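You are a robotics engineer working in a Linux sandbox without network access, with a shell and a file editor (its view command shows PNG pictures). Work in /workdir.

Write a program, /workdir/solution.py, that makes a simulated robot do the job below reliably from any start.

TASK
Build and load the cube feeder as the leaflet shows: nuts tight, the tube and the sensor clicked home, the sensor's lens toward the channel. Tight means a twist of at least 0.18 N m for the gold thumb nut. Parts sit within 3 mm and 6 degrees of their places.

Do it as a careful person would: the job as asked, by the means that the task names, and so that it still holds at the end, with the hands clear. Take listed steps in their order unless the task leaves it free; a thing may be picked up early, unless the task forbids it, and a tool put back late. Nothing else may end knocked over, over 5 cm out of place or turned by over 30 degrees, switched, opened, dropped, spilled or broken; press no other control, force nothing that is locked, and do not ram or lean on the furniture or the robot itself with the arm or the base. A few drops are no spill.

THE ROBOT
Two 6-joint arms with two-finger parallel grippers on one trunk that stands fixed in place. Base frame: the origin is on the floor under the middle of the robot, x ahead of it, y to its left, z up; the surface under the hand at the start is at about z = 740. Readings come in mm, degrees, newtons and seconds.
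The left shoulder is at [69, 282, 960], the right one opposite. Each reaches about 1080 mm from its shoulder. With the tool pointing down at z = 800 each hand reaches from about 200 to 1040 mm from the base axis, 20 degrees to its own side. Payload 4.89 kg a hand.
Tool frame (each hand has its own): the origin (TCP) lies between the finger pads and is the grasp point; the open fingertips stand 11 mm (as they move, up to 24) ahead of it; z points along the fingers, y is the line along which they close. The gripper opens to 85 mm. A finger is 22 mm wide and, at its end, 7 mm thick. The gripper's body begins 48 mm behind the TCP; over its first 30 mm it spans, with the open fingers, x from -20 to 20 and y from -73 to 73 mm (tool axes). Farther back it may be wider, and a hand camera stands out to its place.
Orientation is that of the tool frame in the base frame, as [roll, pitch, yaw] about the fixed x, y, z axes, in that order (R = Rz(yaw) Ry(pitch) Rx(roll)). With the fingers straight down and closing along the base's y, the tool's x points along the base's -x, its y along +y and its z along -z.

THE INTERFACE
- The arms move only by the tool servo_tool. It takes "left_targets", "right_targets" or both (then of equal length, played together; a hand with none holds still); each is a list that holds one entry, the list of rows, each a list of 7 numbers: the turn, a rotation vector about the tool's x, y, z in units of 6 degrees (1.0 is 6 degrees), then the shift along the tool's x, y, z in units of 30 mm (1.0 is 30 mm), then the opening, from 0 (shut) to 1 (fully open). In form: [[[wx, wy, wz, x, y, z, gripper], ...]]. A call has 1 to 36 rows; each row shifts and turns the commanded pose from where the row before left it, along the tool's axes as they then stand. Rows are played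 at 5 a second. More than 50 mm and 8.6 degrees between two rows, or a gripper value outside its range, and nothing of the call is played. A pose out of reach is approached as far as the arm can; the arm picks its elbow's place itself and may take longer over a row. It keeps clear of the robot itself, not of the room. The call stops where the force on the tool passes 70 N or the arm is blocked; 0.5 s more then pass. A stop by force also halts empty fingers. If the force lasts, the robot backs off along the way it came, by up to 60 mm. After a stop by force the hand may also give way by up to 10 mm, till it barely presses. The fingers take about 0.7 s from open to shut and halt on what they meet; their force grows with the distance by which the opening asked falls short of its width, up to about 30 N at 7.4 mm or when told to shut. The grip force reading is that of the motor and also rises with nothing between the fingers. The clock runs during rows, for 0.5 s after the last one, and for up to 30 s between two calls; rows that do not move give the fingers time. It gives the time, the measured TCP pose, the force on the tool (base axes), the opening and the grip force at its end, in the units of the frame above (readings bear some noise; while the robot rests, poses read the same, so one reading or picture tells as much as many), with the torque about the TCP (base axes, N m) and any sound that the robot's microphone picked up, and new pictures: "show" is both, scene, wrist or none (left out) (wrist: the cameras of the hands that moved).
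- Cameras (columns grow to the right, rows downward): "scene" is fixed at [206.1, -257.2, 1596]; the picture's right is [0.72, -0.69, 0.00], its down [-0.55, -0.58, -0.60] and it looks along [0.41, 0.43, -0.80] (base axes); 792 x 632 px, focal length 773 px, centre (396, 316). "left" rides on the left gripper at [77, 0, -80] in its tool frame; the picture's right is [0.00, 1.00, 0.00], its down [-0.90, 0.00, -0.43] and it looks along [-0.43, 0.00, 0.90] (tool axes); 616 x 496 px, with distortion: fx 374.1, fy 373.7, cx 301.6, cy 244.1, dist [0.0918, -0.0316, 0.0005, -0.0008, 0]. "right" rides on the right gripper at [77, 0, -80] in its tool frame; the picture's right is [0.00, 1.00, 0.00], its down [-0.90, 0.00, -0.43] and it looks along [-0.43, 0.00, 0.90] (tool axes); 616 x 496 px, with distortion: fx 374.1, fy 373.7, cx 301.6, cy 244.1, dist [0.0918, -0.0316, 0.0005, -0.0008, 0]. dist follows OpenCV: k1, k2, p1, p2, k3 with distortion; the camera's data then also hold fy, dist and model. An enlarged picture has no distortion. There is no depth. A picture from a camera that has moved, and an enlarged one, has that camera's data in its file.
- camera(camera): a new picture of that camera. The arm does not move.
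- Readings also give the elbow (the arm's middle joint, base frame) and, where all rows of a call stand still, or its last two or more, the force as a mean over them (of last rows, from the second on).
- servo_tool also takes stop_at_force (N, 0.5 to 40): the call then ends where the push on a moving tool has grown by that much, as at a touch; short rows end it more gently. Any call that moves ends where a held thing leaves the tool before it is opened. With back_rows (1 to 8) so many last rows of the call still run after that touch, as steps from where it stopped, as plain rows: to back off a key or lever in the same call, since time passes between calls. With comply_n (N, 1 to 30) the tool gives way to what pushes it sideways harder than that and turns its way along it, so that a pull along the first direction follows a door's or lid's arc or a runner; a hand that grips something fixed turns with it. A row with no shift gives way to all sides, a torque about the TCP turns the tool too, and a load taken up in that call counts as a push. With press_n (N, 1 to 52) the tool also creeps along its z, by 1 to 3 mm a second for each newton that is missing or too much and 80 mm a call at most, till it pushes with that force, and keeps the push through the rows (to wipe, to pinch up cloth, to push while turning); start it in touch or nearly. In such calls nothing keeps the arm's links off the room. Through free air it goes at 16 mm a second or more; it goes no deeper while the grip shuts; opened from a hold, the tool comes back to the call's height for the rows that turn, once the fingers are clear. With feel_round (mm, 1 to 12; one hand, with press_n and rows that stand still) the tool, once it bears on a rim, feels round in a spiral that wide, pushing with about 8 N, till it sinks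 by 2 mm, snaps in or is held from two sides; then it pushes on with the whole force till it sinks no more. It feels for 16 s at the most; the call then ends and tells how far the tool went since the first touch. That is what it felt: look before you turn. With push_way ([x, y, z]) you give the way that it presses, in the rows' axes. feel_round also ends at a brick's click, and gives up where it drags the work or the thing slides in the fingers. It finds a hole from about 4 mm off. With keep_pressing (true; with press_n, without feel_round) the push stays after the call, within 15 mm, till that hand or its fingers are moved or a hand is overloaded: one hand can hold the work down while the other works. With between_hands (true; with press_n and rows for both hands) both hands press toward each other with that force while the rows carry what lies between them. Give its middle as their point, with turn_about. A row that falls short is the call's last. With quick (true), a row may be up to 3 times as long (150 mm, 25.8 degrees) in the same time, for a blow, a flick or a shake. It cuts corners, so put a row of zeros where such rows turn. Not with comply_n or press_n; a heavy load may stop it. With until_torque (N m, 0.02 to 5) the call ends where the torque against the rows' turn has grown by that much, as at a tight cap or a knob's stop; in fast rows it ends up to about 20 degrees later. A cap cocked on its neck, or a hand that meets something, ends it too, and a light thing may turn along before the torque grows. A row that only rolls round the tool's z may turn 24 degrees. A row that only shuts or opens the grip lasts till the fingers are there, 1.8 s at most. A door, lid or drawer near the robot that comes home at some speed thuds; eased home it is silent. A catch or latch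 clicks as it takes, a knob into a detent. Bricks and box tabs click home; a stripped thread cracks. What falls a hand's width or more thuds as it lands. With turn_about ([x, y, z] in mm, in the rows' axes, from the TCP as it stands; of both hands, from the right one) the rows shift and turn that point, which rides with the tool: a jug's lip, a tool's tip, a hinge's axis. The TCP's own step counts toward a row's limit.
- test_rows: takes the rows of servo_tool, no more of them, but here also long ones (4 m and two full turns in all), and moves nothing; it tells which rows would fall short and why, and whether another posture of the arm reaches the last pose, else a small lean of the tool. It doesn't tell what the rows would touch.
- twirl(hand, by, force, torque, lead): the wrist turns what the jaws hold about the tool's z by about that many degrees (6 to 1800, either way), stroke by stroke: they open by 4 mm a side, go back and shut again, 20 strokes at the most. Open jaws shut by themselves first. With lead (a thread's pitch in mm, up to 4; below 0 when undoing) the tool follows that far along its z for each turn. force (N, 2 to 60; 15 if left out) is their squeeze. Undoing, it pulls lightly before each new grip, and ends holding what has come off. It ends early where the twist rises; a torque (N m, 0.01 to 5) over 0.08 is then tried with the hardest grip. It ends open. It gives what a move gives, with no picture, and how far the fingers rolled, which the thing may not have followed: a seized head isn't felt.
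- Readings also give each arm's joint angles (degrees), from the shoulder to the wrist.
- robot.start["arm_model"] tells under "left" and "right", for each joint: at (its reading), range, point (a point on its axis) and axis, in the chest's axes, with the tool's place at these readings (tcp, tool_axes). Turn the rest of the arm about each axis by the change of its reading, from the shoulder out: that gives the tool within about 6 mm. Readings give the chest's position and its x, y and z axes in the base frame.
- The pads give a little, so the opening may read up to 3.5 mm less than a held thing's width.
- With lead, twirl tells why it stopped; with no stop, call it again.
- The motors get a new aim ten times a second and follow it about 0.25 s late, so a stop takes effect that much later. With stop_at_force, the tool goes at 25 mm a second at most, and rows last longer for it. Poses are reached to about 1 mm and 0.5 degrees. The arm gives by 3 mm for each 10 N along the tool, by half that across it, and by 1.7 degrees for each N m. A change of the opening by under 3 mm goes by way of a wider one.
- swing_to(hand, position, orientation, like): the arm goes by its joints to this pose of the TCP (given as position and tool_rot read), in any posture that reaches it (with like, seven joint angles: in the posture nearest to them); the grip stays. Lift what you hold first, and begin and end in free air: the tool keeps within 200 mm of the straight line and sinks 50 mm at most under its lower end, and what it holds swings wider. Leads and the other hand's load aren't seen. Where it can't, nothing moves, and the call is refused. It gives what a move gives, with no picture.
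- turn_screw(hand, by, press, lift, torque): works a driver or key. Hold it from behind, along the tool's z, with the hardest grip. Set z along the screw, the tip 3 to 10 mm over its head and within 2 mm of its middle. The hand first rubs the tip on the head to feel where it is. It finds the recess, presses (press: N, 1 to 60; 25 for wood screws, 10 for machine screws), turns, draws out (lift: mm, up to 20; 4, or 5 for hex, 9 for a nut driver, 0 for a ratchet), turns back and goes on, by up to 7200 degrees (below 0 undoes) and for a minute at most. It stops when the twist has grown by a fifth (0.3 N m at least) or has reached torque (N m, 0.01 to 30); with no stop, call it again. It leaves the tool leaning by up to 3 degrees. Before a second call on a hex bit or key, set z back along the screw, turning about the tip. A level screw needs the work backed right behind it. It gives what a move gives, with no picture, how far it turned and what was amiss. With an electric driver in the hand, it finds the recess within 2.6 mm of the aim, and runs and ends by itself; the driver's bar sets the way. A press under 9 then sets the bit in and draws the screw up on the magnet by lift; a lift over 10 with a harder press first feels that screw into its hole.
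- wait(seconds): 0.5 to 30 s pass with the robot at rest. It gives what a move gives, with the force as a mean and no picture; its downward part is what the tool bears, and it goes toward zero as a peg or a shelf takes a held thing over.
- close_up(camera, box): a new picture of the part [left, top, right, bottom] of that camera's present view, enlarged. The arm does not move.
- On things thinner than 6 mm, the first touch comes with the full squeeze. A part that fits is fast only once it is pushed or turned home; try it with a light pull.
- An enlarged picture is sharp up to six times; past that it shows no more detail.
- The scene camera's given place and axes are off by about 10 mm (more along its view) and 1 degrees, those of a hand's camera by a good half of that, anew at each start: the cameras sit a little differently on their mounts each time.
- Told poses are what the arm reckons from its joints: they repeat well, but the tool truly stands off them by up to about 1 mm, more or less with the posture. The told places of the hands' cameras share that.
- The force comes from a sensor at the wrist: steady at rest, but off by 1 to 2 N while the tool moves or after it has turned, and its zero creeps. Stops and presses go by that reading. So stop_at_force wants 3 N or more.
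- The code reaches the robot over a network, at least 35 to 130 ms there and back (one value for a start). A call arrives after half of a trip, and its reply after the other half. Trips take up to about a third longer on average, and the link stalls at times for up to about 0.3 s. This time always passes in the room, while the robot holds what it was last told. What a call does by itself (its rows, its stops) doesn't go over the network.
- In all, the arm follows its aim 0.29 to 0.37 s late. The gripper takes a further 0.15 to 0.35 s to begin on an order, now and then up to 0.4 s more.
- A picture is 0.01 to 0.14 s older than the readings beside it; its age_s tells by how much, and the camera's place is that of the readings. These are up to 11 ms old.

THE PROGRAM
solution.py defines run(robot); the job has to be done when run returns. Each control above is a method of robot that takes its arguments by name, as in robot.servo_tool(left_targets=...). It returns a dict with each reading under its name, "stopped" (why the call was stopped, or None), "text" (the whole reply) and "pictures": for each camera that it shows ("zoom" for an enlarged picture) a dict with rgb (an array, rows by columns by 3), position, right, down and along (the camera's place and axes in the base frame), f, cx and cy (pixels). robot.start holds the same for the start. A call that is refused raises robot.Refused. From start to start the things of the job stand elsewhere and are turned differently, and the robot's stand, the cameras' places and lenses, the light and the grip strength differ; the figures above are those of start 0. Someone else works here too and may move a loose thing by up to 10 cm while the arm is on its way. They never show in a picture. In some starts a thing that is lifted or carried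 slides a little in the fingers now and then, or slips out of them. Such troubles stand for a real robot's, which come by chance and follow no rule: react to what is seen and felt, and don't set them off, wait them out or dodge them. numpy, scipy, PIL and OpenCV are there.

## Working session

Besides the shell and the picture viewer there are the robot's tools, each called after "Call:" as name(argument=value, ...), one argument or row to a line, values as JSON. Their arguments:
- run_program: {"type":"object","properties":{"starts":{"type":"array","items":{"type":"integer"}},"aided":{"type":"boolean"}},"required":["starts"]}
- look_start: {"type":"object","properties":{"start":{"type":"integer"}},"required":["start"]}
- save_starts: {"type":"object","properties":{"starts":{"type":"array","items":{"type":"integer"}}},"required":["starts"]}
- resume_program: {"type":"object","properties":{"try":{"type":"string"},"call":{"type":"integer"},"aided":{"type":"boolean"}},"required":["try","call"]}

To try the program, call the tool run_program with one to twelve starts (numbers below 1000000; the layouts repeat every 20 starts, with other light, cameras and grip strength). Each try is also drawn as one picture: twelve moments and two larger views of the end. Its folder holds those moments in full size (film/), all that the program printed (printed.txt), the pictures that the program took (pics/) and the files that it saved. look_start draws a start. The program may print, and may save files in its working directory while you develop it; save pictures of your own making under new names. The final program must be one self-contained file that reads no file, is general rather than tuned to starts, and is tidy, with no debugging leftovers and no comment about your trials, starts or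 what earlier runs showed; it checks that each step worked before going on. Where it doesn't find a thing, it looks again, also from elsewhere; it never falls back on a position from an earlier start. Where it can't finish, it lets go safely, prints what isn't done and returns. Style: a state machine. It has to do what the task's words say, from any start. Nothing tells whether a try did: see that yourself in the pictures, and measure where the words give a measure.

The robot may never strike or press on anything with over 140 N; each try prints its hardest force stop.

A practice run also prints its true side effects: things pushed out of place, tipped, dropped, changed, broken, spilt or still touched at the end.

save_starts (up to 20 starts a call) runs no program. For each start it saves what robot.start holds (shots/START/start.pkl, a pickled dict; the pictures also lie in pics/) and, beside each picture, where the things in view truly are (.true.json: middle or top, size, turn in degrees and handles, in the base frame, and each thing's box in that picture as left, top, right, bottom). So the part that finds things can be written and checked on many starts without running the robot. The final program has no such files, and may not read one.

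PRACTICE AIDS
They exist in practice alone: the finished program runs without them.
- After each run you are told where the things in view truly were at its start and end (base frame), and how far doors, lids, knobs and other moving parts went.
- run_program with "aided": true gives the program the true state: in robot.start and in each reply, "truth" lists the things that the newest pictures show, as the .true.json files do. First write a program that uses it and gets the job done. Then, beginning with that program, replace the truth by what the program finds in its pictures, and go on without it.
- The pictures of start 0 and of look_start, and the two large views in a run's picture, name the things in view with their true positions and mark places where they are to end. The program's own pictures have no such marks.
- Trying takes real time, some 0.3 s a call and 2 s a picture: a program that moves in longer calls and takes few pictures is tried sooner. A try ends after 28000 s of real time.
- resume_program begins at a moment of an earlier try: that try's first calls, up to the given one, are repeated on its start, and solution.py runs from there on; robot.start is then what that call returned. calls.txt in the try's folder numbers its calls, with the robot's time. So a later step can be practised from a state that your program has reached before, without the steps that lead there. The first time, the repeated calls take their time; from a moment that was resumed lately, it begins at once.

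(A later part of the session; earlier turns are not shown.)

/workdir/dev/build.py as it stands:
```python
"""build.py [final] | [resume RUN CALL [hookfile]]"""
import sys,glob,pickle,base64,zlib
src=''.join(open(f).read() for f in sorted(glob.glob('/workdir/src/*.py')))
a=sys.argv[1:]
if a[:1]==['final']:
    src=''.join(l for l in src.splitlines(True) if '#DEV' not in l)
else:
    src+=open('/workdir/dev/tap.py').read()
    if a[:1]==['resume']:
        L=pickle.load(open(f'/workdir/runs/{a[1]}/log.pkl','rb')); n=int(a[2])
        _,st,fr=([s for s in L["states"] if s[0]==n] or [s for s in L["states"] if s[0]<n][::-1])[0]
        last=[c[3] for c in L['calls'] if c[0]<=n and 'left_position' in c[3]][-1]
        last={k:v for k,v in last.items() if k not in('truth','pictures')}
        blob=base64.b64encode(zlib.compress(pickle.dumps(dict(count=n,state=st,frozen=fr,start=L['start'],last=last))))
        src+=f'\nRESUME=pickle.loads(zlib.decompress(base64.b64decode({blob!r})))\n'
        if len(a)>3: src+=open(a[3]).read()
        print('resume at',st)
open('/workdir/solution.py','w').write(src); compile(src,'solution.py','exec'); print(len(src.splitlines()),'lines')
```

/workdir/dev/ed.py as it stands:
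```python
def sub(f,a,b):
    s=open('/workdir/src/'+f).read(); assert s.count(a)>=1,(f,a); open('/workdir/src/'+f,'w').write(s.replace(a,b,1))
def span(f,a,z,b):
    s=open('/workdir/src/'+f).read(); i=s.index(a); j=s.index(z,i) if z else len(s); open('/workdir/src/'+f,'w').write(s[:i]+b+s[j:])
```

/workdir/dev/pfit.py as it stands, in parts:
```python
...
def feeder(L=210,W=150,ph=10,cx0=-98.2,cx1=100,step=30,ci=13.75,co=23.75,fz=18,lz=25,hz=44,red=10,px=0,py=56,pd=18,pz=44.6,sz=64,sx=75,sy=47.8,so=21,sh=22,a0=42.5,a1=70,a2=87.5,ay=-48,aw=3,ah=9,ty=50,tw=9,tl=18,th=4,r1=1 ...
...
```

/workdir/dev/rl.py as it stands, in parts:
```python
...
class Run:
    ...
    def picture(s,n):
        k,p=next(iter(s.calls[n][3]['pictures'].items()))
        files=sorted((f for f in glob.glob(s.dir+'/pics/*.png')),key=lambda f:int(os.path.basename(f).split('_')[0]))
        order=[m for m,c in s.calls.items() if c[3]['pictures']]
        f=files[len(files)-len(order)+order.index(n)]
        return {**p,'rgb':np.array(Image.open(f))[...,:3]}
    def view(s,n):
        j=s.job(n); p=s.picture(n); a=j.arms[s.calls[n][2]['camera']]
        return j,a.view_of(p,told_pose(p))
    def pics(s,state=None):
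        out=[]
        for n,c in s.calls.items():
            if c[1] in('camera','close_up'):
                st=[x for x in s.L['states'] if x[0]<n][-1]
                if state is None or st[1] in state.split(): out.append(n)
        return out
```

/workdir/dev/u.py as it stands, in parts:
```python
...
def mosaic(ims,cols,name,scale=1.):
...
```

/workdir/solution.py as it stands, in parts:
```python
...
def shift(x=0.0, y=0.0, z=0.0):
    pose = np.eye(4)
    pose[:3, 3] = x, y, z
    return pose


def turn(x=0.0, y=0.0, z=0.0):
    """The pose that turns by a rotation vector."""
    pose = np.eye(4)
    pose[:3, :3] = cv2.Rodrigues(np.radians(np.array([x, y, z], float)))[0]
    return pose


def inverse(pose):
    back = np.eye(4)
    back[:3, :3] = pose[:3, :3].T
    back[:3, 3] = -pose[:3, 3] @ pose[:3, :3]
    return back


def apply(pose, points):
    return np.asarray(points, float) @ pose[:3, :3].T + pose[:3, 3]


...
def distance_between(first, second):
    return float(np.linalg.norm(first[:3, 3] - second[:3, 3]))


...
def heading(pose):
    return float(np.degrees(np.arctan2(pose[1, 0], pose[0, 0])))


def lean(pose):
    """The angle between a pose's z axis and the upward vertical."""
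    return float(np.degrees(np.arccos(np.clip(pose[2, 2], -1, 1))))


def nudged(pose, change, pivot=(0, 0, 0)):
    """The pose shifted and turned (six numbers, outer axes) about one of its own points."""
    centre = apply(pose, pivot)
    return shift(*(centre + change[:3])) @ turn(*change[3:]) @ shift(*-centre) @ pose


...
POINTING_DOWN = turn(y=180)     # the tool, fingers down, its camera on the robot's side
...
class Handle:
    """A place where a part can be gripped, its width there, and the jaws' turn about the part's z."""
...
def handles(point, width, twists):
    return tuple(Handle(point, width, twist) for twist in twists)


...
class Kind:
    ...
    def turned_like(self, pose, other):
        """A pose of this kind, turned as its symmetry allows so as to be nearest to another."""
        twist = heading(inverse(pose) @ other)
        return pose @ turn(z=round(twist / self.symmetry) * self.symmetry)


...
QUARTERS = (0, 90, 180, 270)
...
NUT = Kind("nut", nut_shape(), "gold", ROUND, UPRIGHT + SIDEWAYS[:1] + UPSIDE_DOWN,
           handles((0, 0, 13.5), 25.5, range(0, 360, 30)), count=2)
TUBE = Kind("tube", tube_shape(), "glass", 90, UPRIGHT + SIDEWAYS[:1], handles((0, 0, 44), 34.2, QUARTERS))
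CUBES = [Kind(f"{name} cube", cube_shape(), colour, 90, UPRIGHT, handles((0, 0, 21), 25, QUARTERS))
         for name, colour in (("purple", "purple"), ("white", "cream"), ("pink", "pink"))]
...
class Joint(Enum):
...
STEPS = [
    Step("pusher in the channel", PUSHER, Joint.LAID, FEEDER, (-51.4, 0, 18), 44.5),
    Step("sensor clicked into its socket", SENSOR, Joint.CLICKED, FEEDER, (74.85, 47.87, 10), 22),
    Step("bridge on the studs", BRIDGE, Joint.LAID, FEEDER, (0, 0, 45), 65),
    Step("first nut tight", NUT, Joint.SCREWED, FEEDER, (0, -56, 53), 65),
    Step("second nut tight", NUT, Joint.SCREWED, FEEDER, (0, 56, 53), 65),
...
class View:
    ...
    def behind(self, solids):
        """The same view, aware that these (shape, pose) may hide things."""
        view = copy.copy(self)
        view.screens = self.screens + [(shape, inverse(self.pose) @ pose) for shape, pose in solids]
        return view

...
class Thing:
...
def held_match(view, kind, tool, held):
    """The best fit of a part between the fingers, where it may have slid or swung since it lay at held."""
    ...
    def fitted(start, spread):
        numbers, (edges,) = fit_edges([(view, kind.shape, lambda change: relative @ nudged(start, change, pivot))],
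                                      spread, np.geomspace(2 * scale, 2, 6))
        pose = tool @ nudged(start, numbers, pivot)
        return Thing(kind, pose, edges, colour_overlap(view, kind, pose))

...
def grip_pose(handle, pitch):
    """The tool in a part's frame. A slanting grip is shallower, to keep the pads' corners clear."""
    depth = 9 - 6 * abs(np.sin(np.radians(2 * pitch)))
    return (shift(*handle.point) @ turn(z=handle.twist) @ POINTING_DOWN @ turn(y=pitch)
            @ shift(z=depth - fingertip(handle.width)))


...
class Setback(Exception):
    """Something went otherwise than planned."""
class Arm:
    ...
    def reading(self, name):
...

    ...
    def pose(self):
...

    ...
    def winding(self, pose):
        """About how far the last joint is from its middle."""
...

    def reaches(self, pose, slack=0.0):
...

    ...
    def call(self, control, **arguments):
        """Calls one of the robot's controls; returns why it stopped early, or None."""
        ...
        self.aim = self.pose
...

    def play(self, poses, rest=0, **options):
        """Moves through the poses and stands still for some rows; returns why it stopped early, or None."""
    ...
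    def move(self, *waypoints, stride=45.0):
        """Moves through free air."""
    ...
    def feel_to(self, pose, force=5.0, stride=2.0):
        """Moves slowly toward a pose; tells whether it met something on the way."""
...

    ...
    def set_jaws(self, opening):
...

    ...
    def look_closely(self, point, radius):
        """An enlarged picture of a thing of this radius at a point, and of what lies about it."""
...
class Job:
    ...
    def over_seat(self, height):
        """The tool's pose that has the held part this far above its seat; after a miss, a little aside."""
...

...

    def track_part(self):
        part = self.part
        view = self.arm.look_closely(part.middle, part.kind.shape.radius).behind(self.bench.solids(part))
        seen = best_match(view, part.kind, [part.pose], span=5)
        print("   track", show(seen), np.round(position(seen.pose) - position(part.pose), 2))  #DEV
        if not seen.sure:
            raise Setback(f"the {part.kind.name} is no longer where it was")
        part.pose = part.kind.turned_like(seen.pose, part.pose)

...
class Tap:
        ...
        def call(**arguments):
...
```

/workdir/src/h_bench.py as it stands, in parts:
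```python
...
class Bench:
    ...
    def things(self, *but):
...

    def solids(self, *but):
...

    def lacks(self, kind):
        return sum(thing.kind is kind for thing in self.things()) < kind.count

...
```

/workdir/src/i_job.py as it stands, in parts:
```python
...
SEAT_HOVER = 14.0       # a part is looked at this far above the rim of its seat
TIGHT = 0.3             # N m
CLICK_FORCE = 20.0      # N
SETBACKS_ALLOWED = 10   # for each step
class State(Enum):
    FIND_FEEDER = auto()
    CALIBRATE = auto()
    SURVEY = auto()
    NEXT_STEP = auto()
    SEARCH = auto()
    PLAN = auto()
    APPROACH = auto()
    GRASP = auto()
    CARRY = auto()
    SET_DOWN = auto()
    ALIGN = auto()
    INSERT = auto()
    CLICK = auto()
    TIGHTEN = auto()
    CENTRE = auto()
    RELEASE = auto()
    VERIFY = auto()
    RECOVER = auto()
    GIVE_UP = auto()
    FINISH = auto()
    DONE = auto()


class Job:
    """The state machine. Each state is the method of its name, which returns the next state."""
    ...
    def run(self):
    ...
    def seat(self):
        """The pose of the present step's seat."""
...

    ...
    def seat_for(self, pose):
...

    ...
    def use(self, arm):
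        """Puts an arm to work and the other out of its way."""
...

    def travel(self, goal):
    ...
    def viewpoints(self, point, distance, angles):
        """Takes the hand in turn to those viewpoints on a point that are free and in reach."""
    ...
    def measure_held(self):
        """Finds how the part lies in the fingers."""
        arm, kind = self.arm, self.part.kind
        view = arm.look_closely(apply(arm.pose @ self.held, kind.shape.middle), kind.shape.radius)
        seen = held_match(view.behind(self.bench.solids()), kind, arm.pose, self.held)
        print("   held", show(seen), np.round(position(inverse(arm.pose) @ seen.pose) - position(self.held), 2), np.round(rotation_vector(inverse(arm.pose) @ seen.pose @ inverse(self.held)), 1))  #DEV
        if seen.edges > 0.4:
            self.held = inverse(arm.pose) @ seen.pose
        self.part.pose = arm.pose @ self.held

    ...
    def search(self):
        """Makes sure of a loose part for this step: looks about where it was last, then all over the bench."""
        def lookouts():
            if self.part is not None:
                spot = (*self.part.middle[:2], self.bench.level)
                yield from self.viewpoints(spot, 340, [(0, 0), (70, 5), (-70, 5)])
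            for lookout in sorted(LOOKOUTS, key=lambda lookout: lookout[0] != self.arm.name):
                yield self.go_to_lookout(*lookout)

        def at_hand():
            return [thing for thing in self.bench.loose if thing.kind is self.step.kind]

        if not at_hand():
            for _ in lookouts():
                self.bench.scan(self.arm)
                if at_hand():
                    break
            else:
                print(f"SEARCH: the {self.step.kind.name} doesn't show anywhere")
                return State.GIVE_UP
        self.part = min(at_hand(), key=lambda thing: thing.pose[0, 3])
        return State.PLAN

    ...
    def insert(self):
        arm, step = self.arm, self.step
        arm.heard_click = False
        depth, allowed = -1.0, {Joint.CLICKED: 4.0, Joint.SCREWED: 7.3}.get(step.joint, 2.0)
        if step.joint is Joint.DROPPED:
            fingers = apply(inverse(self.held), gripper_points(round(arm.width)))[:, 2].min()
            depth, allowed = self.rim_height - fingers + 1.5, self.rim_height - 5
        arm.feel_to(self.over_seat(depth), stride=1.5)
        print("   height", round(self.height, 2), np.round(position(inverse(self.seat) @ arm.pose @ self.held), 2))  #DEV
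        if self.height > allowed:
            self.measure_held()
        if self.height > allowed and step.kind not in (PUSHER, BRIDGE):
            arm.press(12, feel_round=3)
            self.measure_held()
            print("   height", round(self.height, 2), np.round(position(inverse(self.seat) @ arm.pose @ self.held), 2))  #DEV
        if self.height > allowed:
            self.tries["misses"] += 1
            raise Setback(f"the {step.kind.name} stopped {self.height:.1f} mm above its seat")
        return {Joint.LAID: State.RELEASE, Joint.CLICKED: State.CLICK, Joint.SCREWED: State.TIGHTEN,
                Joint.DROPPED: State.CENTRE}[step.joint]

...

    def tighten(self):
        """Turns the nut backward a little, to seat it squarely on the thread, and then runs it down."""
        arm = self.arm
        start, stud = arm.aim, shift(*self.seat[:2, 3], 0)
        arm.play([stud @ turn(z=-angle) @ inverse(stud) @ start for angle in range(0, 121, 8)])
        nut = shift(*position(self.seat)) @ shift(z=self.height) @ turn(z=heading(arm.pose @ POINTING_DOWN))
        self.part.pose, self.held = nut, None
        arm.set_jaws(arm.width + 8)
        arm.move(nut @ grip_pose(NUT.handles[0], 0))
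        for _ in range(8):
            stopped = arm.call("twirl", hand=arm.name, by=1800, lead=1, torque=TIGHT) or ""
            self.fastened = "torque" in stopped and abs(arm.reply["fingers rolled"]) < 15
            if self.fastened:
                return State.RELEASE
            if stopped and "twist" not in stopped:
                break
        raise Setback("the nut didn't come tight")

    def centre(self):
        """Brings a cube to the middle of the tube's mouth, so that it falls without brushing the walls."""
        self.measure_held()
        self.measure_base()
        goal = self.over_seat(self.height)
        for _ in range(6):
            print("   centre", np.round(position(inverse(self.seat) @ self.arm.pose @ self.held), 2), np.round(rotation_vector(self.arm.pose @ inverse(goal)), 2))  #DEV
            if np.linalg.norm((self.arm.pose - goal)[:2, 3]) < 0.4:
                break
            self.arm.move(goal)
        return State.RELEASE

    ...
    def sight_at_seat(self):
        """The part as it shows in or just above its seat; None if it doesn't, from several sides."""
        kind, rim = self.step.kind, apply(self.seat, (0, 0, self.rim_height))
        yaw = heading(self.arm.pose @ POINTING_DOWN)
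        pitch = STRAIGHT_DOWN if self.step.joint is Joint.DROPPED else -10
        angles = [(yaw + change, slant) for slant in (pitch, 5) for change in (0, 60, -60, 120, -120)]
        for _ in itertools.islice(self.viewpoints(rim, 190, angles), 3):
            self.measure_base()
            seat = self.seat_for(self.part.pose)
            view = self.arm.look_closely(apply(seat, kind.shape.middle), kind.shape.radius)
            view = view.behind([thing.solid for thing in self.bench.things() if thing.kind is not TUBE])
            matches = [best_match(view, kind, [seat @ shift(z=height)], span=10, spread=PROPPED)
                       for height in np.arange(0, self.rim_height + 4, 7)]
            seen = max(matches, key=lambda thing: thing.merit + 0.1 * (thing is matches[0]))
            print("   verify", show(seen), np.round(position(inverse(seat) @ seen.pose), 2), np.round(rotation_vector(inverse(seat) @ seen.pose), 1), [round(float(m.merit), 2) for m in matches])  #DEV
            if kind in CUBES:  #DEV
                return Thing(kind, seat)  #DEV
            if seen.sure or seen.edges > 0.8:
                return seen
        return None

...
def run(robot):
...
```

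```bash
cd /workdir/dev && python - <<'E'
from ed import *
span('i_job.py','    def tighten(self):','    def centre(self):','''    def twirl(self, by, torque):
        """Sets the fingers squarely about the nut and turns it; tells whether the twist rose to the torque."""
        arm, nut = self.arm, self.part
        arm.opening = NUT.handles[0].width + 8
        arm.move(NUT.turned_like(nut.pose, arm.pose @ POINTING_DOWN) @ grip_pose(NUT.handles[0], 0))
        stopped = arm.call("twirl", hand=arm.name, by=by, lead=THREAD_PITCH, torque=torque) or ""
        sunk = THREAD_PITCH * abs(arm.reply["fingers rolled"]) / 360
        nut.pose = shift(z=max(nut.pose[2, 3] - self.seat[2, 3] - sunk, 0)) @ self.seat
        if "nothing" in stopped:
            raise Setback("the fingers lost the nut")
        return "torque" in stopped

    def run_down(self):
        """Starts the nut on its thread without letting go, then spins it down till it is snug."""
        arm, stud = self.arm, shift(*self.seat[:2, 3], 0)
        arm.play([stud @ turn(z=-angle) @ inverse(stud) @ arm.aim for angle in range(0, 121, 8)], until_torque=FIRM)
        self.part.pose, self.held = shift(z=self.height) @ self.seat, None
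        arm.set_jaws(arm.width + 8)
        if not any(self.twirl(900, SNUG) for _ in range(5)):
            raise Setback("the nut doesn't run down")
        return State.TIGHTEN

    def tighten(self):
        """Turns the nut as hard as the fingers can be trusted to, and tests that it then stands the twist asked."""
        for _ in range(4):
            self.twirl(150, FIRM)
            self.fastened = self.twirl(40, TIGHT) and abs(self.arm.reply["fingers rolled"]) < 15
            if self.fastened:
                return State.RELEASE
        raise Setback("the nut didn't come tight")

''')
sub('i_job.py','TIGHT = 0.3             # N m\n','THREAD_PITCH = 1.0\nSNUG, TIGHT, FIRM = 0.1, 0.21, 0.28     # N m; the task asks for 0.18\n')
sub('i_job.py','    TIGHTEN = auto()\n','    RUN_DOWN = auto()\n    TIGHTEN = auto()\n')
sub('i_job.py','Joint.SCREWED: State.TIGHTEN','Joint.SCREWED: State.RUN_DOWN')
sub('i_job.py','self.part = min(at_hand(), key=lambda thing: thing.pose[0, 3])','self.part = min(at_hand(), key=lambda thing: distance_between(thing.pose, self.seat))')
sub('h_bench.py','''    def lacks(self''','''    def opaque_solids(self):
        return [thing.solid for thing in self.things() if thing.kind.colour != "glass"]

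    def lacks(self''')
sub('i_job.py','held_match(view.behind(self.bench.solids()), kind','held_match(view.behind(self.bench.opaque_solids()), kind')
sub('i_job.py','view = view.behind([thing.solid for thing in self.bench.things() if thing.kind is not TUBE])','view = view.behind(self.bench.opaque_solids())')
E
cat > /workdir/dev/x_drop.py <<'E'

class Job2(Job):
    def truth(self, name):
        return next((t for t in self.last_truth if t['name'] == name), None)

    def next_step(self):
        if not hasattr(self, 'cycle'):
            self.cycle = 0
            self.steps = [STEPS[0], STEPS[2], STEPS[5]] + [STEPS[6 + i % 3] for i in range(CYCLES)]
            self.rng = np.random.default_rng(int(self.bench.feeder.pose[0, 3] * 100))
        return Job.next_step(self)

    def plan(self):
        s = Job.plan(self)
        if self.step.joint is Joint.DROPPED:
            p = self.plan_now
            self.across = VARIANTS[self.cycle % len(VARIANTS)][0]
            opts = [p.target @ turn(z=a) for a in QUARTERS]
            opts = [t for t in opts if (abs((t @ p.grip)[:3, 1] @ self.bench.feeder.pose[:3, 1]) > 0.7) == self.across]
            p.target = min(opts, key=lambda t: abs(p.arm.winding(t @ p.grip)))
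        return s

    def release(self):
        if self.step.joint is Joint.DROPPED:
            v = VARIANTS[self.cycle % len(VARIANTS)]
            self.before = [(t['centre'], t['yaw'], t['tilt']) for t in self.arm.reply['truth'] if t['name'] == self.step.kind.name]
            self.force0 = self.arm.reading("force")
            RELEASES[v[1]](self.arm)
            self.force0 = self.force0 - self.arm.reading("force")
        return Job.release(self)

    def verify(self):
        step, b = self.step, self.bench
        if step.joint is not Joint.DROPPED:
            b.fitted.append(Thing(step.kind, self.seat_for(self.part.pose))); self.steps.pop(0)
            return State.NEXT_STEP
        F = b.feeder.pose
        seen = None
        for _ in self.viewpoints(apply(F, (12, 0, 25)), 220, [(heading(F) + 180, -25), (heading(F) + 160, -20), (heading(F) + 200, -20)]):
            self.arm.look_closely(apply(F, (12, 0, 25)), 40)
            self.arm.call("wait", seconds=0.5)
            self.last_truth = self.arm.reply['truth']
            seen = self.truth(step.kind.name)
            if seen: break
        own = apply(inverse(F), seen['centre']) if seen else None
        print(" DROP", VARIANTS[self.cycle % len(VARIANTS)], self.arm.name, "pitch", round(180 - lean(self.plan_now.grip)), np.round(own[:2], 1) if seen else None, seen and seen['centre'], seen and seen['yaw'] % 90, "before", self.before, np.round(self.force0, 1))
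        self.cycle += 1
        self.steps.pop(0)
        if not self.steps: return State.FINISH
        # push it out
        pusher = b.fitted[0]
        b.fitted.remove(pusher)
        opts = [(a, pusher.pose @ grip_pose(Handle((-23, 0, 42), 18, tw), p)) for a in [self.arm] + list(self.arms.values()) for tw, p in ((0, -15), (180, 15), (0, 15), (180, -15))]
        a, g = next((a, g) for a, g in opts if a.reaches(g) and g[:3, 2] @ F[:3, 0] > 0 and g[:3, 0] @ F[:3, 0] < 0)
        self.use(a); a.opening = 34
        self.travel(g @ shift(z=-50)); a.feel_to(g, 8, 5); a.set_jaws(0)
        a.feel_to(shift(*(35 * F[:3, 0])) @ g, 15, 5); a.feel_to(g, 15, 5); a.set_jaws(34); a.move(g @ shift(z=-55))
        b.fitted.insert(0, pusher)
        if self.cycle >= 2:
            kind = CUBES[(self.cycle - 2) % 3]
            cube = Thing(kind, F @ shift(56, 0, 18)); b.loose.append(cube)
            # take it out of the channel as the next one
            self.steps[0] = STEPS[6 + (self.cycle - 2) % 3] if False else self.steps[0]
        for t in b.loose:
            if t.kind is CUBES[(self.cycle - 3) % 3] and self.cycle >= 3:
                t.pose = F @ shift(81, 0, 18)
        return State.NEXT_STEP


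def slow(arm):
    w = arm.width
    arm.call("servo_tool", **{f"{arm.name}_targets": [[[0] * 6 + [o / 85] for o in (w - 6, w - 2.5, w + 1, w + 4.5, w + 12)]]})
    arm.opening = w + 12


RELEASES = {"fast": lambda arm: arm.set_jaws(arm.width + 12), "slow": slow, "wide": lambda arm: arm.set_jaws(85)}
VARIANTS = [(True, "fast"), (False, "fast"), (True, "slow"), (False, "slow"), (True, "wide")]
CYCLES = 15
_run = lambda robot: Job2(robot).run()
E
cd /workdir && python dev/build.py && cat dev/x_drop.py >> solution.py
```

```text
1740 lines
```

Call:
run_program(
  starts=[6,11,12],
  aided=true,
)

```text
start 6: the program ran to its end; ended at 453 s after 246 calls; force stops 0; side effects: none; picture: runs/015_start6/film.png
truly, at the start (base frame, mm): blue pusher middle [663.0, 315.0, 765.0], turned 89.0 degrees; orange bridge middle [470.0, 183.0, 751.0], turned 5.0 degrees; purple cube middle [678.0, -273.0, 752.0], turned 153.0 degrees; white cube middle [616.0, -262.0, 752.0], turned 78.0 degrees; pink cube middle [764.0, -61.0, 752.0], turned 178.0 degrees; steel weight middle [792.0, 87.0, 762.0], turned 12.0 degrees; gold thumb nut middle [548.0, 55.0, 747.0], turned -64.0 degrees; gold thumb nut middle [588.0, -167.0, 747.0], turned -109.0 degrees; magazine tube middle [716.0, -154.0, 771.0], turned 38.0 degrees; green sensor middle [609.0, 275.0, 762.0], turned 125.0 degrees; sensor stand middle [615.0, 405.0, 748.0], turned -90.0 degrees; feeder leaflet middle [926.0, 94.0, 873.0], turned -91.0 degrees
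truly, at the end (base frame, mm): blue pusher middle [646.0, 111.0, 783.0], turned -90.0 degrees; orange bridge middle [645.0, 59.0, 796.0], turned -90.0 degrees; purple cube middle [644.0, 4.0, 770.0], turned -90.0 degrees; white cube middle [644.0, 29.0, 770.0], turned 90.0 degrees; pink cube middle [645.0, 59.0, 770.0], turned -89.0 degrees; steel weight middle [792.0, 87.0, 762.0], turned 12.0 degrees; gold thumb nut middle [548.0, 55.0, 747.0], turned -64.0 degrees; gold thumb nut middle [588.0, -167.0, 747.0], turned -109.0 degrees; magazine tube middle [645.0, 59.0, 824.0], turned 0.0 degrees; green sensor middle [609.0, 275.0, 762.0], turned 125.0 degrees; sensor stand middle [615.0, 405.0, 748.0], turned -90.0 degrees; scrap tray middle [665.0, 600.0, 751.0], turned -93.0 degrees
done 0 real 335 s {'servo_tool': 203, 'camera': 30, 'close_up': 42, 'wait': 1}
GRASP: the purple cube is no longer where it was
SEARCH: the purple cube doesn't show anywhere
not done: purple cube in the tube; white cube in the tube; pink cube in the tube; purple cube in the tube; white cube in the tube; pink cube in the tube; purple cube in the tube; white cube in the tube; pink cube in the tube; purple cube in the tube; white cube in the tube; pink cube in the tube

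start 11: the program ran to its end; ended at 384 s after 205 calls; force stops 0; side effects: none; picture: runs/015_start11/film.png
truly, at the start (base frame, mm): blue pusher middle [525.0, 295.0, 765.0], turned -23.0 degrees; orange bridge middle [723.0, 331.0, 751.0], turned -41.0 degrees; purple cube middle [477.0, 72.0, 752.0], turned 48.0 degrees; white cube middle [549.0, 32.0, 752.0], turned 156.0 degrees; pink cube middle [688.0, -270.0, 752.0], turned -68.0 degrees; steel weight middle [763.0, 0.0, 762.0], turned 45.0 degrees; gold thumb nut middle [716.0, -135.0, 747.0], turned -15.0 degrees; gold thumb nut middle [762.0, 150.0, 747.0], turned 171.0 degrees; magazine tube middle [520.0, -229.0, 771.0], turned 14.0 degrees; green sensor middle [523.0, 135.0, 762.0], turned -11.0 degrees; sensor stand middle [615.0, 405.0, 748.0], turned -90.0 degrees; feeder leaflet middle [924.0, 60.0, 873.0], turned -90.0 degrees
truly, at the end (base frame, mm): blue pusher middle [645.0, 111.0, 783.0], turned -90.0 degrees; orange bridge middle [646.0, 61.0, 796.0], turned -90.0 degrees; purple cube middle [645.0, -21.0, 770.0], turned 0.0 degrees; white cube middle [645.0, 4.0, 770.0], turned 180.0 degrees; pink cube middle [644.0, 29.0, 770.0], turned 0.0 degrees; steel weight middle [763.0, 0.0, 762.0], turned 45.0 degrees; gold thumb nut middle [716.0, -135.0, 747.0], turned -15.0 degrees; gold thumb nut middle [762.0, 150.0, 747.0], turned 171.0 degrees; magazine tube middle [646.0, 61.0, 824.0], turned 1.0 degrees; green sensor middle [523.0, 135.0, 762.0], turned -11.0 degrees; sensor stand middle [615.0, 405.0, 748.0], turned -90.0 degrees; feeder leaflet middle [924.0, 60.0, 873.0], turned -90.0 degrees
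done 0 real 291 s {'servo_tool': 168, 'camera': 20, 'close_up': 45, 'wait': 1}
Traceback (most recent call last):
ValueError: min() iterable argument is empty

start 12: the program ran to its end; ended at 416 s after 202 calls; force stops 0; side effects: none; picture: runs/015_start12/film.png
truly, at the start (base frame, mm): blue pusher middle [510.0, 319.0, 765.0], turned 131.0 degrees; orange bridge middle [524.0, 176.0, 751.0], turned 50.0 degrees; purple cube middle [818.0, 35.0, 752.0], turned -49.0 degrees; white cube middle [582.0, -241.0, 752.0], turned 35.0 degrees; pink cube middle [597.0, -161.0, 752.0], turned 144.0 degrees; steel weight middle [553.0, -9.0, 762.0], turned 169.0 degrees; gold thumb nut middle [738.0, -251.0, 747.0], turned 77.0 degrees; gold thumb nut middle [658.0, -142.0, 747.0], turned 32.0 degrees; magazine tube middle [739.0, -363.0, 771.0], turned -88.0 degrees; green sensor middle [623.0, 260.0, 762.0], turned -169.0 degrees; sensor stand middle [665.0, 355.0, 748.0], turned -90.0 degrees; feeder leaflet middle [967.0, -11.0, 873.0], turned -94.0 degrees
truly, at the end (base frame, mm): blue pusher middle [694.0, 63.0, 783.0], turned -90.0 degrees; orange bridge middle [695.0, 10.0, 796.0], turned 90.0 degrees; purple cube middle [696.0, -70.0, 770.0], turned -180.0 degrees; white cube middle [694.0, -45.0, 770.0], turned 0.0 degrees; pink cube middle [695.0, -20.0, 770.0], turned 90.0 degrees; steel weight middle [553.0, -9.0, 762.0], turned 169.0 degrees; gold thumb nut middle [738.0, -251.0, 747.0], turned 77.0 degrees; gold thumb nut middle [658.0, -142.0, 747.0], turned 32.0 degrees; magazine tube middle [695.0, 10.0, 824.0], turned -90.0 degrees; green sensor middle [623.0, 260.0, 762.0], turned -169.0 degrees; sensor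 stand middle [665.0, 355.0, 748.0], turned -90.0 degrees; feeder leaflet middle [967.0, -11.0, 873.0], turned -94.0 degrees
done 0 real 307 s {'servo_tool': 183, 'camera': 22, 'close_up': 40, 'wait': 1}
Traceback (most recent call last):
ValueError: min() iterable argument is empty
```

```bash
cd /workdir; for d in runs/015_*; do echo $d; grep "^ DROP" $d/trace.txt | sed -E 's/\.0//g; s/, / /g' | sort; done
```

```text
runs/015_start11
 DROP (False 'fast') left pitch 0 [-2.3  0.1] [645 62 770] 89 before [([646 61 857] -179 0)] [-0.4  0.1 -0.1]
 DROP (True 'fast') left pitch 0 [4.7 1.1] [646 55 770] 1 before [([646 60 857] 0 0)] [-0.1 -0.2  0.1]
 DROP (True 'slow') right pitch 0 [0.7 0.1] [645 59 770] 0 before [([646 60 856] 0 0)] [1.1 0.2 0. ]
runs/015_start12
 DROP (False 'fast') right pitch 0 [-0.4 -0.8] [694 10 770] 2 before [([695 11 856] 0 0)] [ 0.4 -0.4  0.2]
 DROP (True 'fast') left pitch 0 [-1.4  0.2] [695 11 770] 1 before [([695 11 856] 180 0)] [0.  0.  0.1]
 DROP (True 'slow') left pitch 0 [0.6 0.2] [695 9 770] 2 before [([695 9 857] 90 0)] [-0.1  0.  -0.3]
runs/015_start6
 DROP (False 'fast') right pitch 0 [-0.5  1.7] [646 60 795] 0 before [([645 59 857] 91 0)] [-0.2  0.   0. ]
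 DROP (True 'fast') right pitch 0 [4.5 0.6] [645 55 774] 0 before [([645 60 857] -90 0)] [-0.1 -0.2 -0.2]
 DROP (True 'slow') right pitch 0 [1.5 0.6] [645 58 795] 89 before [([645 59 857] -90 0)] [-0.2 -0.2 -0.4]
```

```bash
cd /workdir && tail -22 runs/015_start11/trace.txt | cut -c1-200; cd dev; python - <<'E'
from rl import *
ims=[]
for nm in ('015_start6','015_start11'):
    r=Run(nm)
    for n in r.pics('VERIFY')[:3]:
        ims.append(r.picture(n)['rgb'])
mosaic(ims,3,'a',0.7)
E
```

```text
  #201 servo r n1  t375 p[644.8, 139.1, 819.1] r[179.8, 15.0, 89.8] f[0.2, 0.2, 0.4] tz-0.01 w17.8 g37 
  #202 servo r n9 {'stop_at_force': 15} t378 p[645.0, 103.8, 818.9] r[179.8, 15.0, 89.8] f[-1.3, 1.2, 1.8] tz0.05 w17.8 g37 
  #203 servo r n9 {'stop_at_force': 15} t380 p[644.6, 138.3, 818.9] r[179.8, 15.1, 89.9] f[0.4, -2.0, 4.4] tz-0.02 w17.8 g37 
  #204 servo r n1  t382 p[644.8, 138.3, 817.2] r[-179.9, 14.9, 90.0] f[0.3, -0.6, 0.6] tz-0.01 w34.4 g0 
  #205 servo r n4  t384 p[645.2, 153.6, 870.8] r[-179.9, 14.9, 90.0] f[0.3, -0.3, 0.6] tz-0.03 w34.0 g0 
== NEXT_STEP @205 purple cube
== SEARCH @205 purple cube
== PLAN @205 purple cube
   plan right pitch 40 twist 0 0 opening 49 cost 17.08 False
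Traceback (most recent call last):
  File "solution.py", line 1732, in run
    _run(tap)
    ~~~~^^^^^
  File "solution.py", line 1819, in <lambda>
    _run = lambda robot: Job2(robot).run()
                         ~~~~~~~~~~~~~~~^^
  File "solution.py", line 1222, in run
    state = getattr(self, state.name.lower())()
  File "solution.py", line 1760, in plan
    p.target = min(opts, key=lambda t: abs(p.arm.winding(t @ p.grip)))
               ~~~^^^^^^^^^^^^^^^^^^^^^^^^^^^^^^^^^^^^^^^^^^^^^^^^^^^^
ValueError: min() iterable argument is empty
```

View /workdir/pics/a.png

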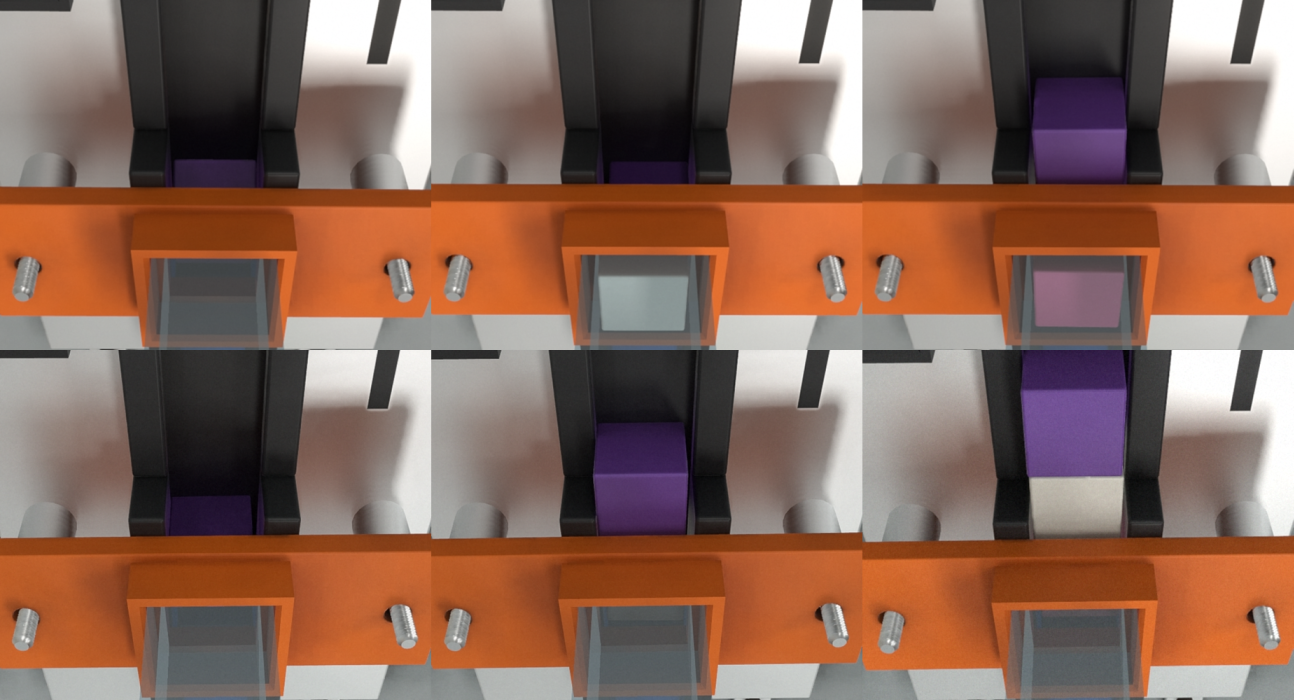

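```bash
cd /workdir && python - <<'E'
s=open('dev/x_drop.py').read()
s=s.replace("cube = Thing(kind, F @ shift(56, 0, 18))","cube = Thing(kind, F @ shift(50, 0, 18))")
s=s.replace("a.feel_to(shift(*(35 * F[:3, 0])) @ g, 15, 5); a.feel_to(g, 15, 5);","jam = a.feel_to(shift(*(35 * F[:3, 0])) @ g, 15, 5); a.feel_to(g, 15, 5)\n        if jam: print(' DROP jam'); a.feel_to(shift(*(35 * F[:3, 0])) @ g, 15, 5); a.feel_to(g, 15, 5)\n       ")
s=s.replace("p.target = min(opts, key","p.target = min(opts or [p.target], key")
s=s.replace('''RELEASES = {''','''def creep(arm):
    w = arm.width
    arm.call("servo_tool", **{f"{arm.name}_targets": [[[0] * 6 + [o / 85] for o in [w - 7, w - 4, *np.arange(w - 2.4, w + 3, 0.3), w + 12]]]})
    arm.opening = w + 12


RELEASES = {"creep": creep, ''')
s=s.replace('[(True, "fast"), (False, "fast"), (True, "slow"), (False, "slow"), (True, "wide")]','[(True, "slow"), (False, "slow"), (True, "creep"), (False, "creep")]').replace("CYCLES = 15","CYCLES = 16")
s=s.replace('''print(" DROP", VARIANTS''','''print(" DROP", self.robot.count, VARIANTS''')
open('dev/x_drop.py','w').write(s)
E
python dev/build.py && cat dev/x_drop.py >> solution.py
```

```text
1740 lines
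```

Call:
run_program(
  starts=[6,11,12],
  aided=true,
)

```text
start 6: the program ran to its end; ended at 580 s after 310 calls; force stops 0; side effects: none; picture: runs/016_start6/film.png
truly, at the start (base frame, mm): blue pusher middle [663.0, 315.0, 765.0], turned 89.0 degrees; orange bridge middle [470.0, 183.0, 751.0], turned 5.0 degrees; purple cube middle [678.0, -273.0, 752.0], turned 153.0 degrees; white cube middle [616.0, -262.0, 752.0], turned 78.0 degrees; pink cube middle [764.0, -61.0, 752.0], turned 178.0 degrees; steel weight middle [792.0, 87.0, 762.0], turned 12.0 degrees; gold thumb nut middle [548.0, 55.0, 747.0], turned -64.0 degrees; gold thumb nut middle [588.0, -167.0, 747.0], turned -109.0 degrees; magazine tube middle [716.0, -154.0, 771.0], turned 38.0 degrees; green sensor middle [609.0, 275.0, 762.0], turned 125.0 degrees; sensor stand middle [615.0, 405.0, 748.0], turned -90.0 degrees; feeder leaflet middle [926.0, 94.0, 873.0], turned -91.0 degrees
truly, at the end (base frame, mm): blue pusher middle [645.0, 110.0, 783.0], turned -92.0 degrees; orange bridge middle [645.0, 60.0, 796.0], turned -90.0 degrees; purple cube middle [644.0, 3.0, 770.0], turned -1.0 degrees; white cube middle [644.0, 28.0, 770.0], turned 89.0 degrees; pink cube middle [646.0, -22.0, 770.0], turned -91.0 degrees; steel weight middle [792.0, 87.0, 762.0], turned 12.0 degrees; gold thumb nut middle [548.0, 55.0, 747.0], turned -64.0 degrees; gold thumb nut middle [588.0, -167.0, 747.0], turned -109.0 degrees; magazine tube middle [645.0, 60.0, 824.0], turned 0.0 degrees; green sensor middle [609.0, 275.0, 762.0], turned 125.0 degrees; sensor stand middle [615.0, 405.0, 748.0], turned -90.0 degrees; scrap tray middle [665.0, 600.0, 751.0],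 turned -93.0 degrees
done 0 real 414 s {'servo_tool': 270, 'camera': 36, 'close_up': 47, 'wait': 2}
GRASP: the pink cube is no longer where it was
SEARCH: the pink cube doesn't show anywhere
not done: pink cube in the tube; purple cube in the tube; white cube in the tube; pink cube in the tube; purple cube in the tube; white cube in the tube; pink cube in the tube; purple cube in the tube; white cube in the tube; pink cube in the tube; purple cube in the tube

start 11: the program ran to its end; ended at 1148 s after 595 calls; force stops 0; side effects: none; picture: runs/016_start11/film.png
truly, at the start (base frame, mm): blue pusher middle [525.0, 295.0, 765.0], turned -23.0 degrees; orange bridge middle [723.0, 331.0, 751.0], turned -41.0 degrees; purple cube middle [477.0, 72.0, 752.0], turned 48.0 degrees; white cube middle [549.0, 32.0, 752.0], turned 156.0 degrees; pink cube middle [688.0, -270.0, 752.0], turned -68.0 degrees; steel weight middle [763.0, 0.0, 762.0], turned 45.0 degrees; gold thumb nut middle [716.0, -135.0, 747.0], turned -15.0 degrees; gold thumb nut middle [762.0, 150.0, 747.0], turned 171.0 degrees; magazine tube middle [520.0, -229.0, 771.0], turned 14.0 degrees; green sensor middle [523.0, 135.0, 762.0], turned -11.0 degrees; sensor stand middle [615.0, 405.0, 748.0], turned -90.0 degrees; feeder leaflet middle [924.0, 60.0, 873.0], turned -90.0 degrees
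truly, at the end (base frame, mm): blue pusher middle [645.0, 113.0, 783.0], turned -90.0 degrees; orange bridge middle [645.0, 60.0, 796.0], turned -89.0 degrees; purple cube middle [644.0, 61.0, 770.0], turned -91.0 degrees; white cube middle [645.0, 6.0, 770.0], turned 0.0 degrees; pink cube middle [644.0, 31.0, 770.0], turned 180.0 degrees; steel weight middle [763.0, 0.0, 762.0], turned 45.0 degrees; gold thumb nut middle [716.0, -135.0, 747.0], turned -15.0 degrees; gold thumb nut middle [762.0, 150.0, 747.0], turned 171.0 degrees; magazine tube middle [645.0, 60.0, 824.0], turned 1.0 degrees; green sensor middle [523.0, 135.0, 762.0], turned -11.0 degrees; sensor stand middle [615.0, 405.0, 748.0], turned -90.0 degrees
done 0 real 839 s {'servo_tool': 577, 'camera': 55, 'close_up': 98, 'wait': 9}

start 12: the program ran to its end; ended at 1263 s after 635 calls; force stops 0; side effects: none; picture: runs/016_start12/film.png
truly, at the start (base frame, mm): blue pusher middle [510.0, 319.0, 765.0], turned 131.0 degrees; orange bridge middle [524.0, 176.0, 751.0], turned 50.0 degrees; purple cube middle [818.0, 35.0, 752.0], turned -49.0 degrees; white cube middle [582.0, -241.0, 752.0], turned 35.0 degrees; pink cube middle [597.0, -161.0, 752.0], turned 144.0 degrees; steel weight middle [553.0, -9.0, 762.0], turned 169.0 degrees; gold thumb nut middle [738.0, -251.0, 747.0], turned 77.0 degrees; gold thumb nut middle [658.0, -142.0, 747.0], turned 32.0 degrees; magazine tube middle [739.0, -363.0, 771.0], turned -88.0 degrees; green sensor middle [623.0, 260.0, 762.0], turned -169.0 degrees; sensor stand middle [665.0, 355.0, 748.0], turned -90.0 degrees; feeder leaflet middle [967.0, -11.0, 873.0], turned -94.0 degrees
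truly, at the end (base frame, mm): blue pusher middle [695.0, 62.0, 783.0], turned -89.0 degrees; orange bridge middle [695.0, 10.0, 796.0], turned 90.0 degrees; purple cube middle [696.0, 12.0, 770.0], turned 88.0 degrees; white cube middle [696.0, -45.0, 770.0], turned -178.0 degrees; pink cube middle [695.0, -20.0, 770.0], turned -88.0 degrees; steel weight middle [553.0, -9.0, 762.0], turned 169.0 degrees; gold thumb nut middle [738.0, -251.0, 747.0], turned 77.0 degrees; gold thumb nut middle [658.0, -142.0, 747.0], turned 32.0 degrees; magazine tube middle [695.0, 10.0, 824.0], turned -90.0 degrees; green sensor middle [623.0, 260.0, 762.0], turned -169.0 degrees; sensor stand middle [665.0, 355.0, 748.0], turned -90.0 degrees; black thumb nut middle [575.0, 695.0, 747.0], turned 90.0 degrees; scrap tray middle [715.0, 550.0, 751.0], turned -93.0 degrees
done 0 real 913 s {'servo_tool': 645, 'camera': 57, 'close_up': 97, 'wait': 9}
GRASP: the pusher is no longer where it was
```

```bash
cd /workdir; for d in runs/016_*; do echo $d; grep "^ DROP" $d/trace.txt | sed -E 's/\.0//g; s/, / /g; s/ DROP//; s/pitch//; s/before//' | sort -k2,3; done
```

```text
runs/016_start11
 230 (False 'creep') left  0 [-0.2  1.1] [646 60 770] 0  [([644 61 857] 91 3)] [ 0.4 -0.8 -1. ]
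 342 (False 'creep') left  0 [-0.2  0.1] [645 60 770] 3  [([645 61 857] -90 0)] [-0.2 -0.3  0.8]
 470 (False 'creep') left  0 [-2.2  0.1] [645 62 770] 1  [([645 59 856] -179 0)] [0.1 0.5 0.9]
 594 (False 'creep') left  0 [-1.2 -0.9] [644 61 770] 89  [([645 60 856] -88 1)] [-0.4 -0.6  0.4]
 166 (False 'slow') left  0 [1.8 0.1] [645 58 770] 0  [([645 61 856] -180 0)] [ 0.1 -0.3  0.1]
 286 (False 'slow') left  0 [0.8 0.1] [645 59 770] 0  [([645 61 856] 90 0)] [ 0.2 -0.8  0.2]
 408 (False 'slow') left  0 [-0.2  0.1] [645 60 770] 1  [([646 61 856] -179 0)] [0.6 0.1 3. ]
 526 (False 'slow') left  0 [-0.2  0.1] [645 60 770] 4  [([645 60 856] 0 0)] [0.  0.4 0.7]
 195 (True 'creep') right  0 [-1.2  1.1] [646 61 770] 89  [([644 61 856] 0 0)] [-0.1 -0.2  0.3]
 314 (True 'creep') left  0 [-0.2 -0.9] [644 60 770] 0  [([645 60 856] 90 0)] [ 0.1  0.9 -0.3]
 436 (True 'creep') left  0 [-0.2  0.1] [645 60 770] 5  [([646 60 856] -89 0)] [-0.1 -0.2 -0.4]
 560 (True 'creep') left  0 [ 2.8 -0.9] [644 57 770] 2  [([646 59 856] -180 0)] [0.3 0.3 0.9]
 135 (True 'slow') left  0 [-0.2  0.1] [645 60 770] 0  [([646 61 857] 0 0)] [ 0.6 -0.4 -0.1]
 258 (True 'slow') left  0 [-1.2 -0.9] [644 61 770] 0  [([645 60 857] -179 0)] [0.4 0.5 0.4]
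 376 (True 'slow') left  0 [-1.2  0.1] [645 61 770] 1  [([646 60 856] 90 0)] [-0.1  0.   0.6]
 498 (True 'slow') left  0 [3.8 0.1] [645 56 770] 0  [([645 61 857] -180 4)] [ 0.  -0.5 -0.2]
runs/016_start12
 244 (False 'creep') left  0 [-2.3 -0.8] [694 12 770] 88  [([696 10 856] -89 0)] [ 0.1  0.3 -0.3]
 376 (False 'creep') left  0 [2.7 1.2] [696 7 770] 89  [([694 10 856] 90 0)] [0.2 0.2 0.2]
 508 (False 'creep') left  0 [-0.3  0.2] [695 10 770] 89  [([695 10 857] -90 0)] [ 0.1  0.  -0.2]
 634 (False 'creep') left  0 [-2.3  1.2] [696 12 770] 88  [([695 11 855] 91 0)] [-0.1  0.4  0.1]
 176 (False 'slow') right  0 [-0.3  0.2] [695 10 770] 0  [([695 10 856] 0 0)] [-0.2  0.3 -0.4]
 309 (False 'slow') left  0 [0.7 0.2] [695 9 770] 1  [([695 10 856] -180 0)] [-0.3  0.  -0.2]
 438 (False 'slow') left  0 [-1.3 -0.8] [694 11 770] 88  [([694 10 857] 0 0)] [ 0.1  0.  -0.2]
 576 (False 'slow') left  0 [2.7 0.2] [695 7 770] 0  [([695 11 855] -179 0)] [0.2 0.  0.2]
 211 (True 'creep') left  0 [-3.3  0.2] [695 13 770] 87  [([696 9 856] 90 0)] [ 0.1 -0.1  0.1]
 339 (True 'creep') left  0 [-2.3  0.2] [695 12 770] 1  [([696 11 856] -90 0)] [ 0.1 -0.1 -0.2]
 474 (True 'creep') left  0 [-1.3 -0.8] [694 11 770] 0  [([695 10 856] 90 0)] [ 0.4 -0.1  0.2]
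 606 (True 'creep') left  0 [0.7 0.2] [695 9 770] 3  [([695 10 855] -91 0)] [-0.1  0.2 -0.2]
 146 (True 'slow') left  0 [-1.3 -0.8] [694 11 770] 89  [([696 10 856] 180 0)] [0.  0.4 0. ]
 275 (True 'slow') left  0 [1.7 1.2] [696 8 770] 89  [([696 10 856] 0 0)] [-0.1 -0.2 -0.4]
 410 (True 'slow') left  0 [-0.3  0.2] [695 10 770] 0  [([695 10 855] 180 0)] [-0.1  0.1 -0.4]
 542 (True 'slow') left  0 [-1.3  0.2] [695 11 770] 2  [([696 11 856] 1 0)] [ 0.  -0.7 -0.1]
runs/016_start6
 227 (False 'creep') left  0 [-0.2 -0.2] [644 60 770] 2  [([646 60 856] 1 0)] [ 0.1 -0.1 -0.1]
 165 (False 'slow') right  0 [ 2.8 -0.2] [644 57 770] 0  [([646 61 856] 91 0)] [-0.6  0.   0. ]
 198 (True 'creep') right  0 [0.8 1.8] [646 59 770] 89  [([645 61 857] -89 0)] [ 0.2 -0.3 -0.1]
 131 (True 'slow') right  0 [0.8 0.8] [645 59 770] 2  [([645 61 856] -89 0)] [-0.4 -0.1 -0.3]
 259 (True 'slow') left  0 [ 0.8 -0.2] [644 59 770] 89  [([645 60 856] 90 0)] [ 0.3  0.2 -0.4]
```

```bash
cd /workdir && grep -B3 "no longer" runs/016_start{6,12}/trace.txt | cut -c1-200; python - <<'E'
s=open('dev/x_drop.py').read()
s=s.replace("            self.before = [","""            arm, F = self.arm, self.bench.feeder.pose
            cube = self.over_seat(self.height) @ self.held
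            goal = nudged(cube, np.array([0, 0, 0.5, *(F[:3, :3] @ v[2])]), (0, 0, 12.5)) @ inverse(self.held)
            for _ in range(3):
                arm.move(goal)
                if np.linalg.norm((arm.pose - goal)[:2, 3]) < 0.35: break
            self.before = [""")
s=s.replace('[(True, "slow"), (False, "slow"), (True, "creep"), (False, "creep")]','[(True, "slow", (0, 1.5, 0)), (True, "slow", (0, -1.5, 0)), (False, "slow", (3, 0, 0)), (False, "slow", (0, 0, 3.5))]')
s=s.replace("    def next_step(self):","""    def track_part(self):
        try: Job.track_part(self)
        except Setback:
            if self.cycle < 3: raise

    def next_step(self):""")
open('dev/x_drop.py','w').write(s)
E
cat > dev/drops.py <<'E'
import sys,glob,re,collections
D=collections.defaultdict(list)
for f in sorted(glob.glob(f'/workdir/runs/{sys.argv[1]}_*/trace.txt')):
    for l in open(f):
        m=re.match(r" DROP \d+ (\(.*?\)+) \w+ pitch \d+ \[ *(\S+) +(\S+) *\] \[.*?, (\d+)\.0\] (\d+)",l)
        if m: D[m[1]].append((float(m[2]),float(m[3]),int(m[4]),(int(m[5])+45)%90-45))
        elif l.startswith(' DROP'): print(l[:80].strip())
for k,v in D.items():
    print(k,'\n  x',*sorted(a[0] for a in v),'\n  y',*sorted(round(a[1]) for a in v),' yaw',*sorted(a[3] for a in v),' z',[a[2] for a in v if a[2]!=770])
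E
python dev/build.py && cat dev/x_drop.py >> solution.py
```

```text
runs/016_start6/trace.txt-  #270 servo l n3  t513 p[645.9, -21.1, 832.6] r[179.9, -0.1, 88.9] f[0.0, 0.8, 0.2] tz-0.01 w49.1 g0 
runs/016_start6/trace.txt-  #271 servo l n9 {'stop_at_force': 6} t516 p[646.0, -20.9, 794.3] r[179.9, -0.1, 88.9] f[-0.2, -0.1, 0.4] tz0.00 w49.1 g0 
runs/016_start6/trace.txt-   track pink cube [644.1 -20.9 770.3] yaw -91.3 lean 0.0 e0.00 c0.00 [-1.73 -0.03  0.  ]
runs/016_start6/trace.txt:GRASP: the pink cube is no longer where it was
--
runs/016_start12/trace.txt-  #61 servo l n3  t117 p[524.9, 301.3, 836.3] r[-180.0, 0.0, 100.7] f[-4.3, 0.2, 0.5] tz-0.05 w42.3 g0 
runs/016_start12/trace.txt-  #62 servo l n9 {'stop_at_force': 6} t120 p[525.1, 301.4, 797.8] r[179.9, 0.0, 100.7] f[0.0, 0.2, -0.2] tz0.00 w42.3 g0 
runs/016_start12/trace.txt-   track pusher [514.9 314.2 765.3] yaw 129.1 lean 0.0 e0.03 c0.00 [ 4.85 -5.14  0.  ]
runs/016_start12/trace.txt:GRASP: the pusher is no longer where it was
1740 lines
```

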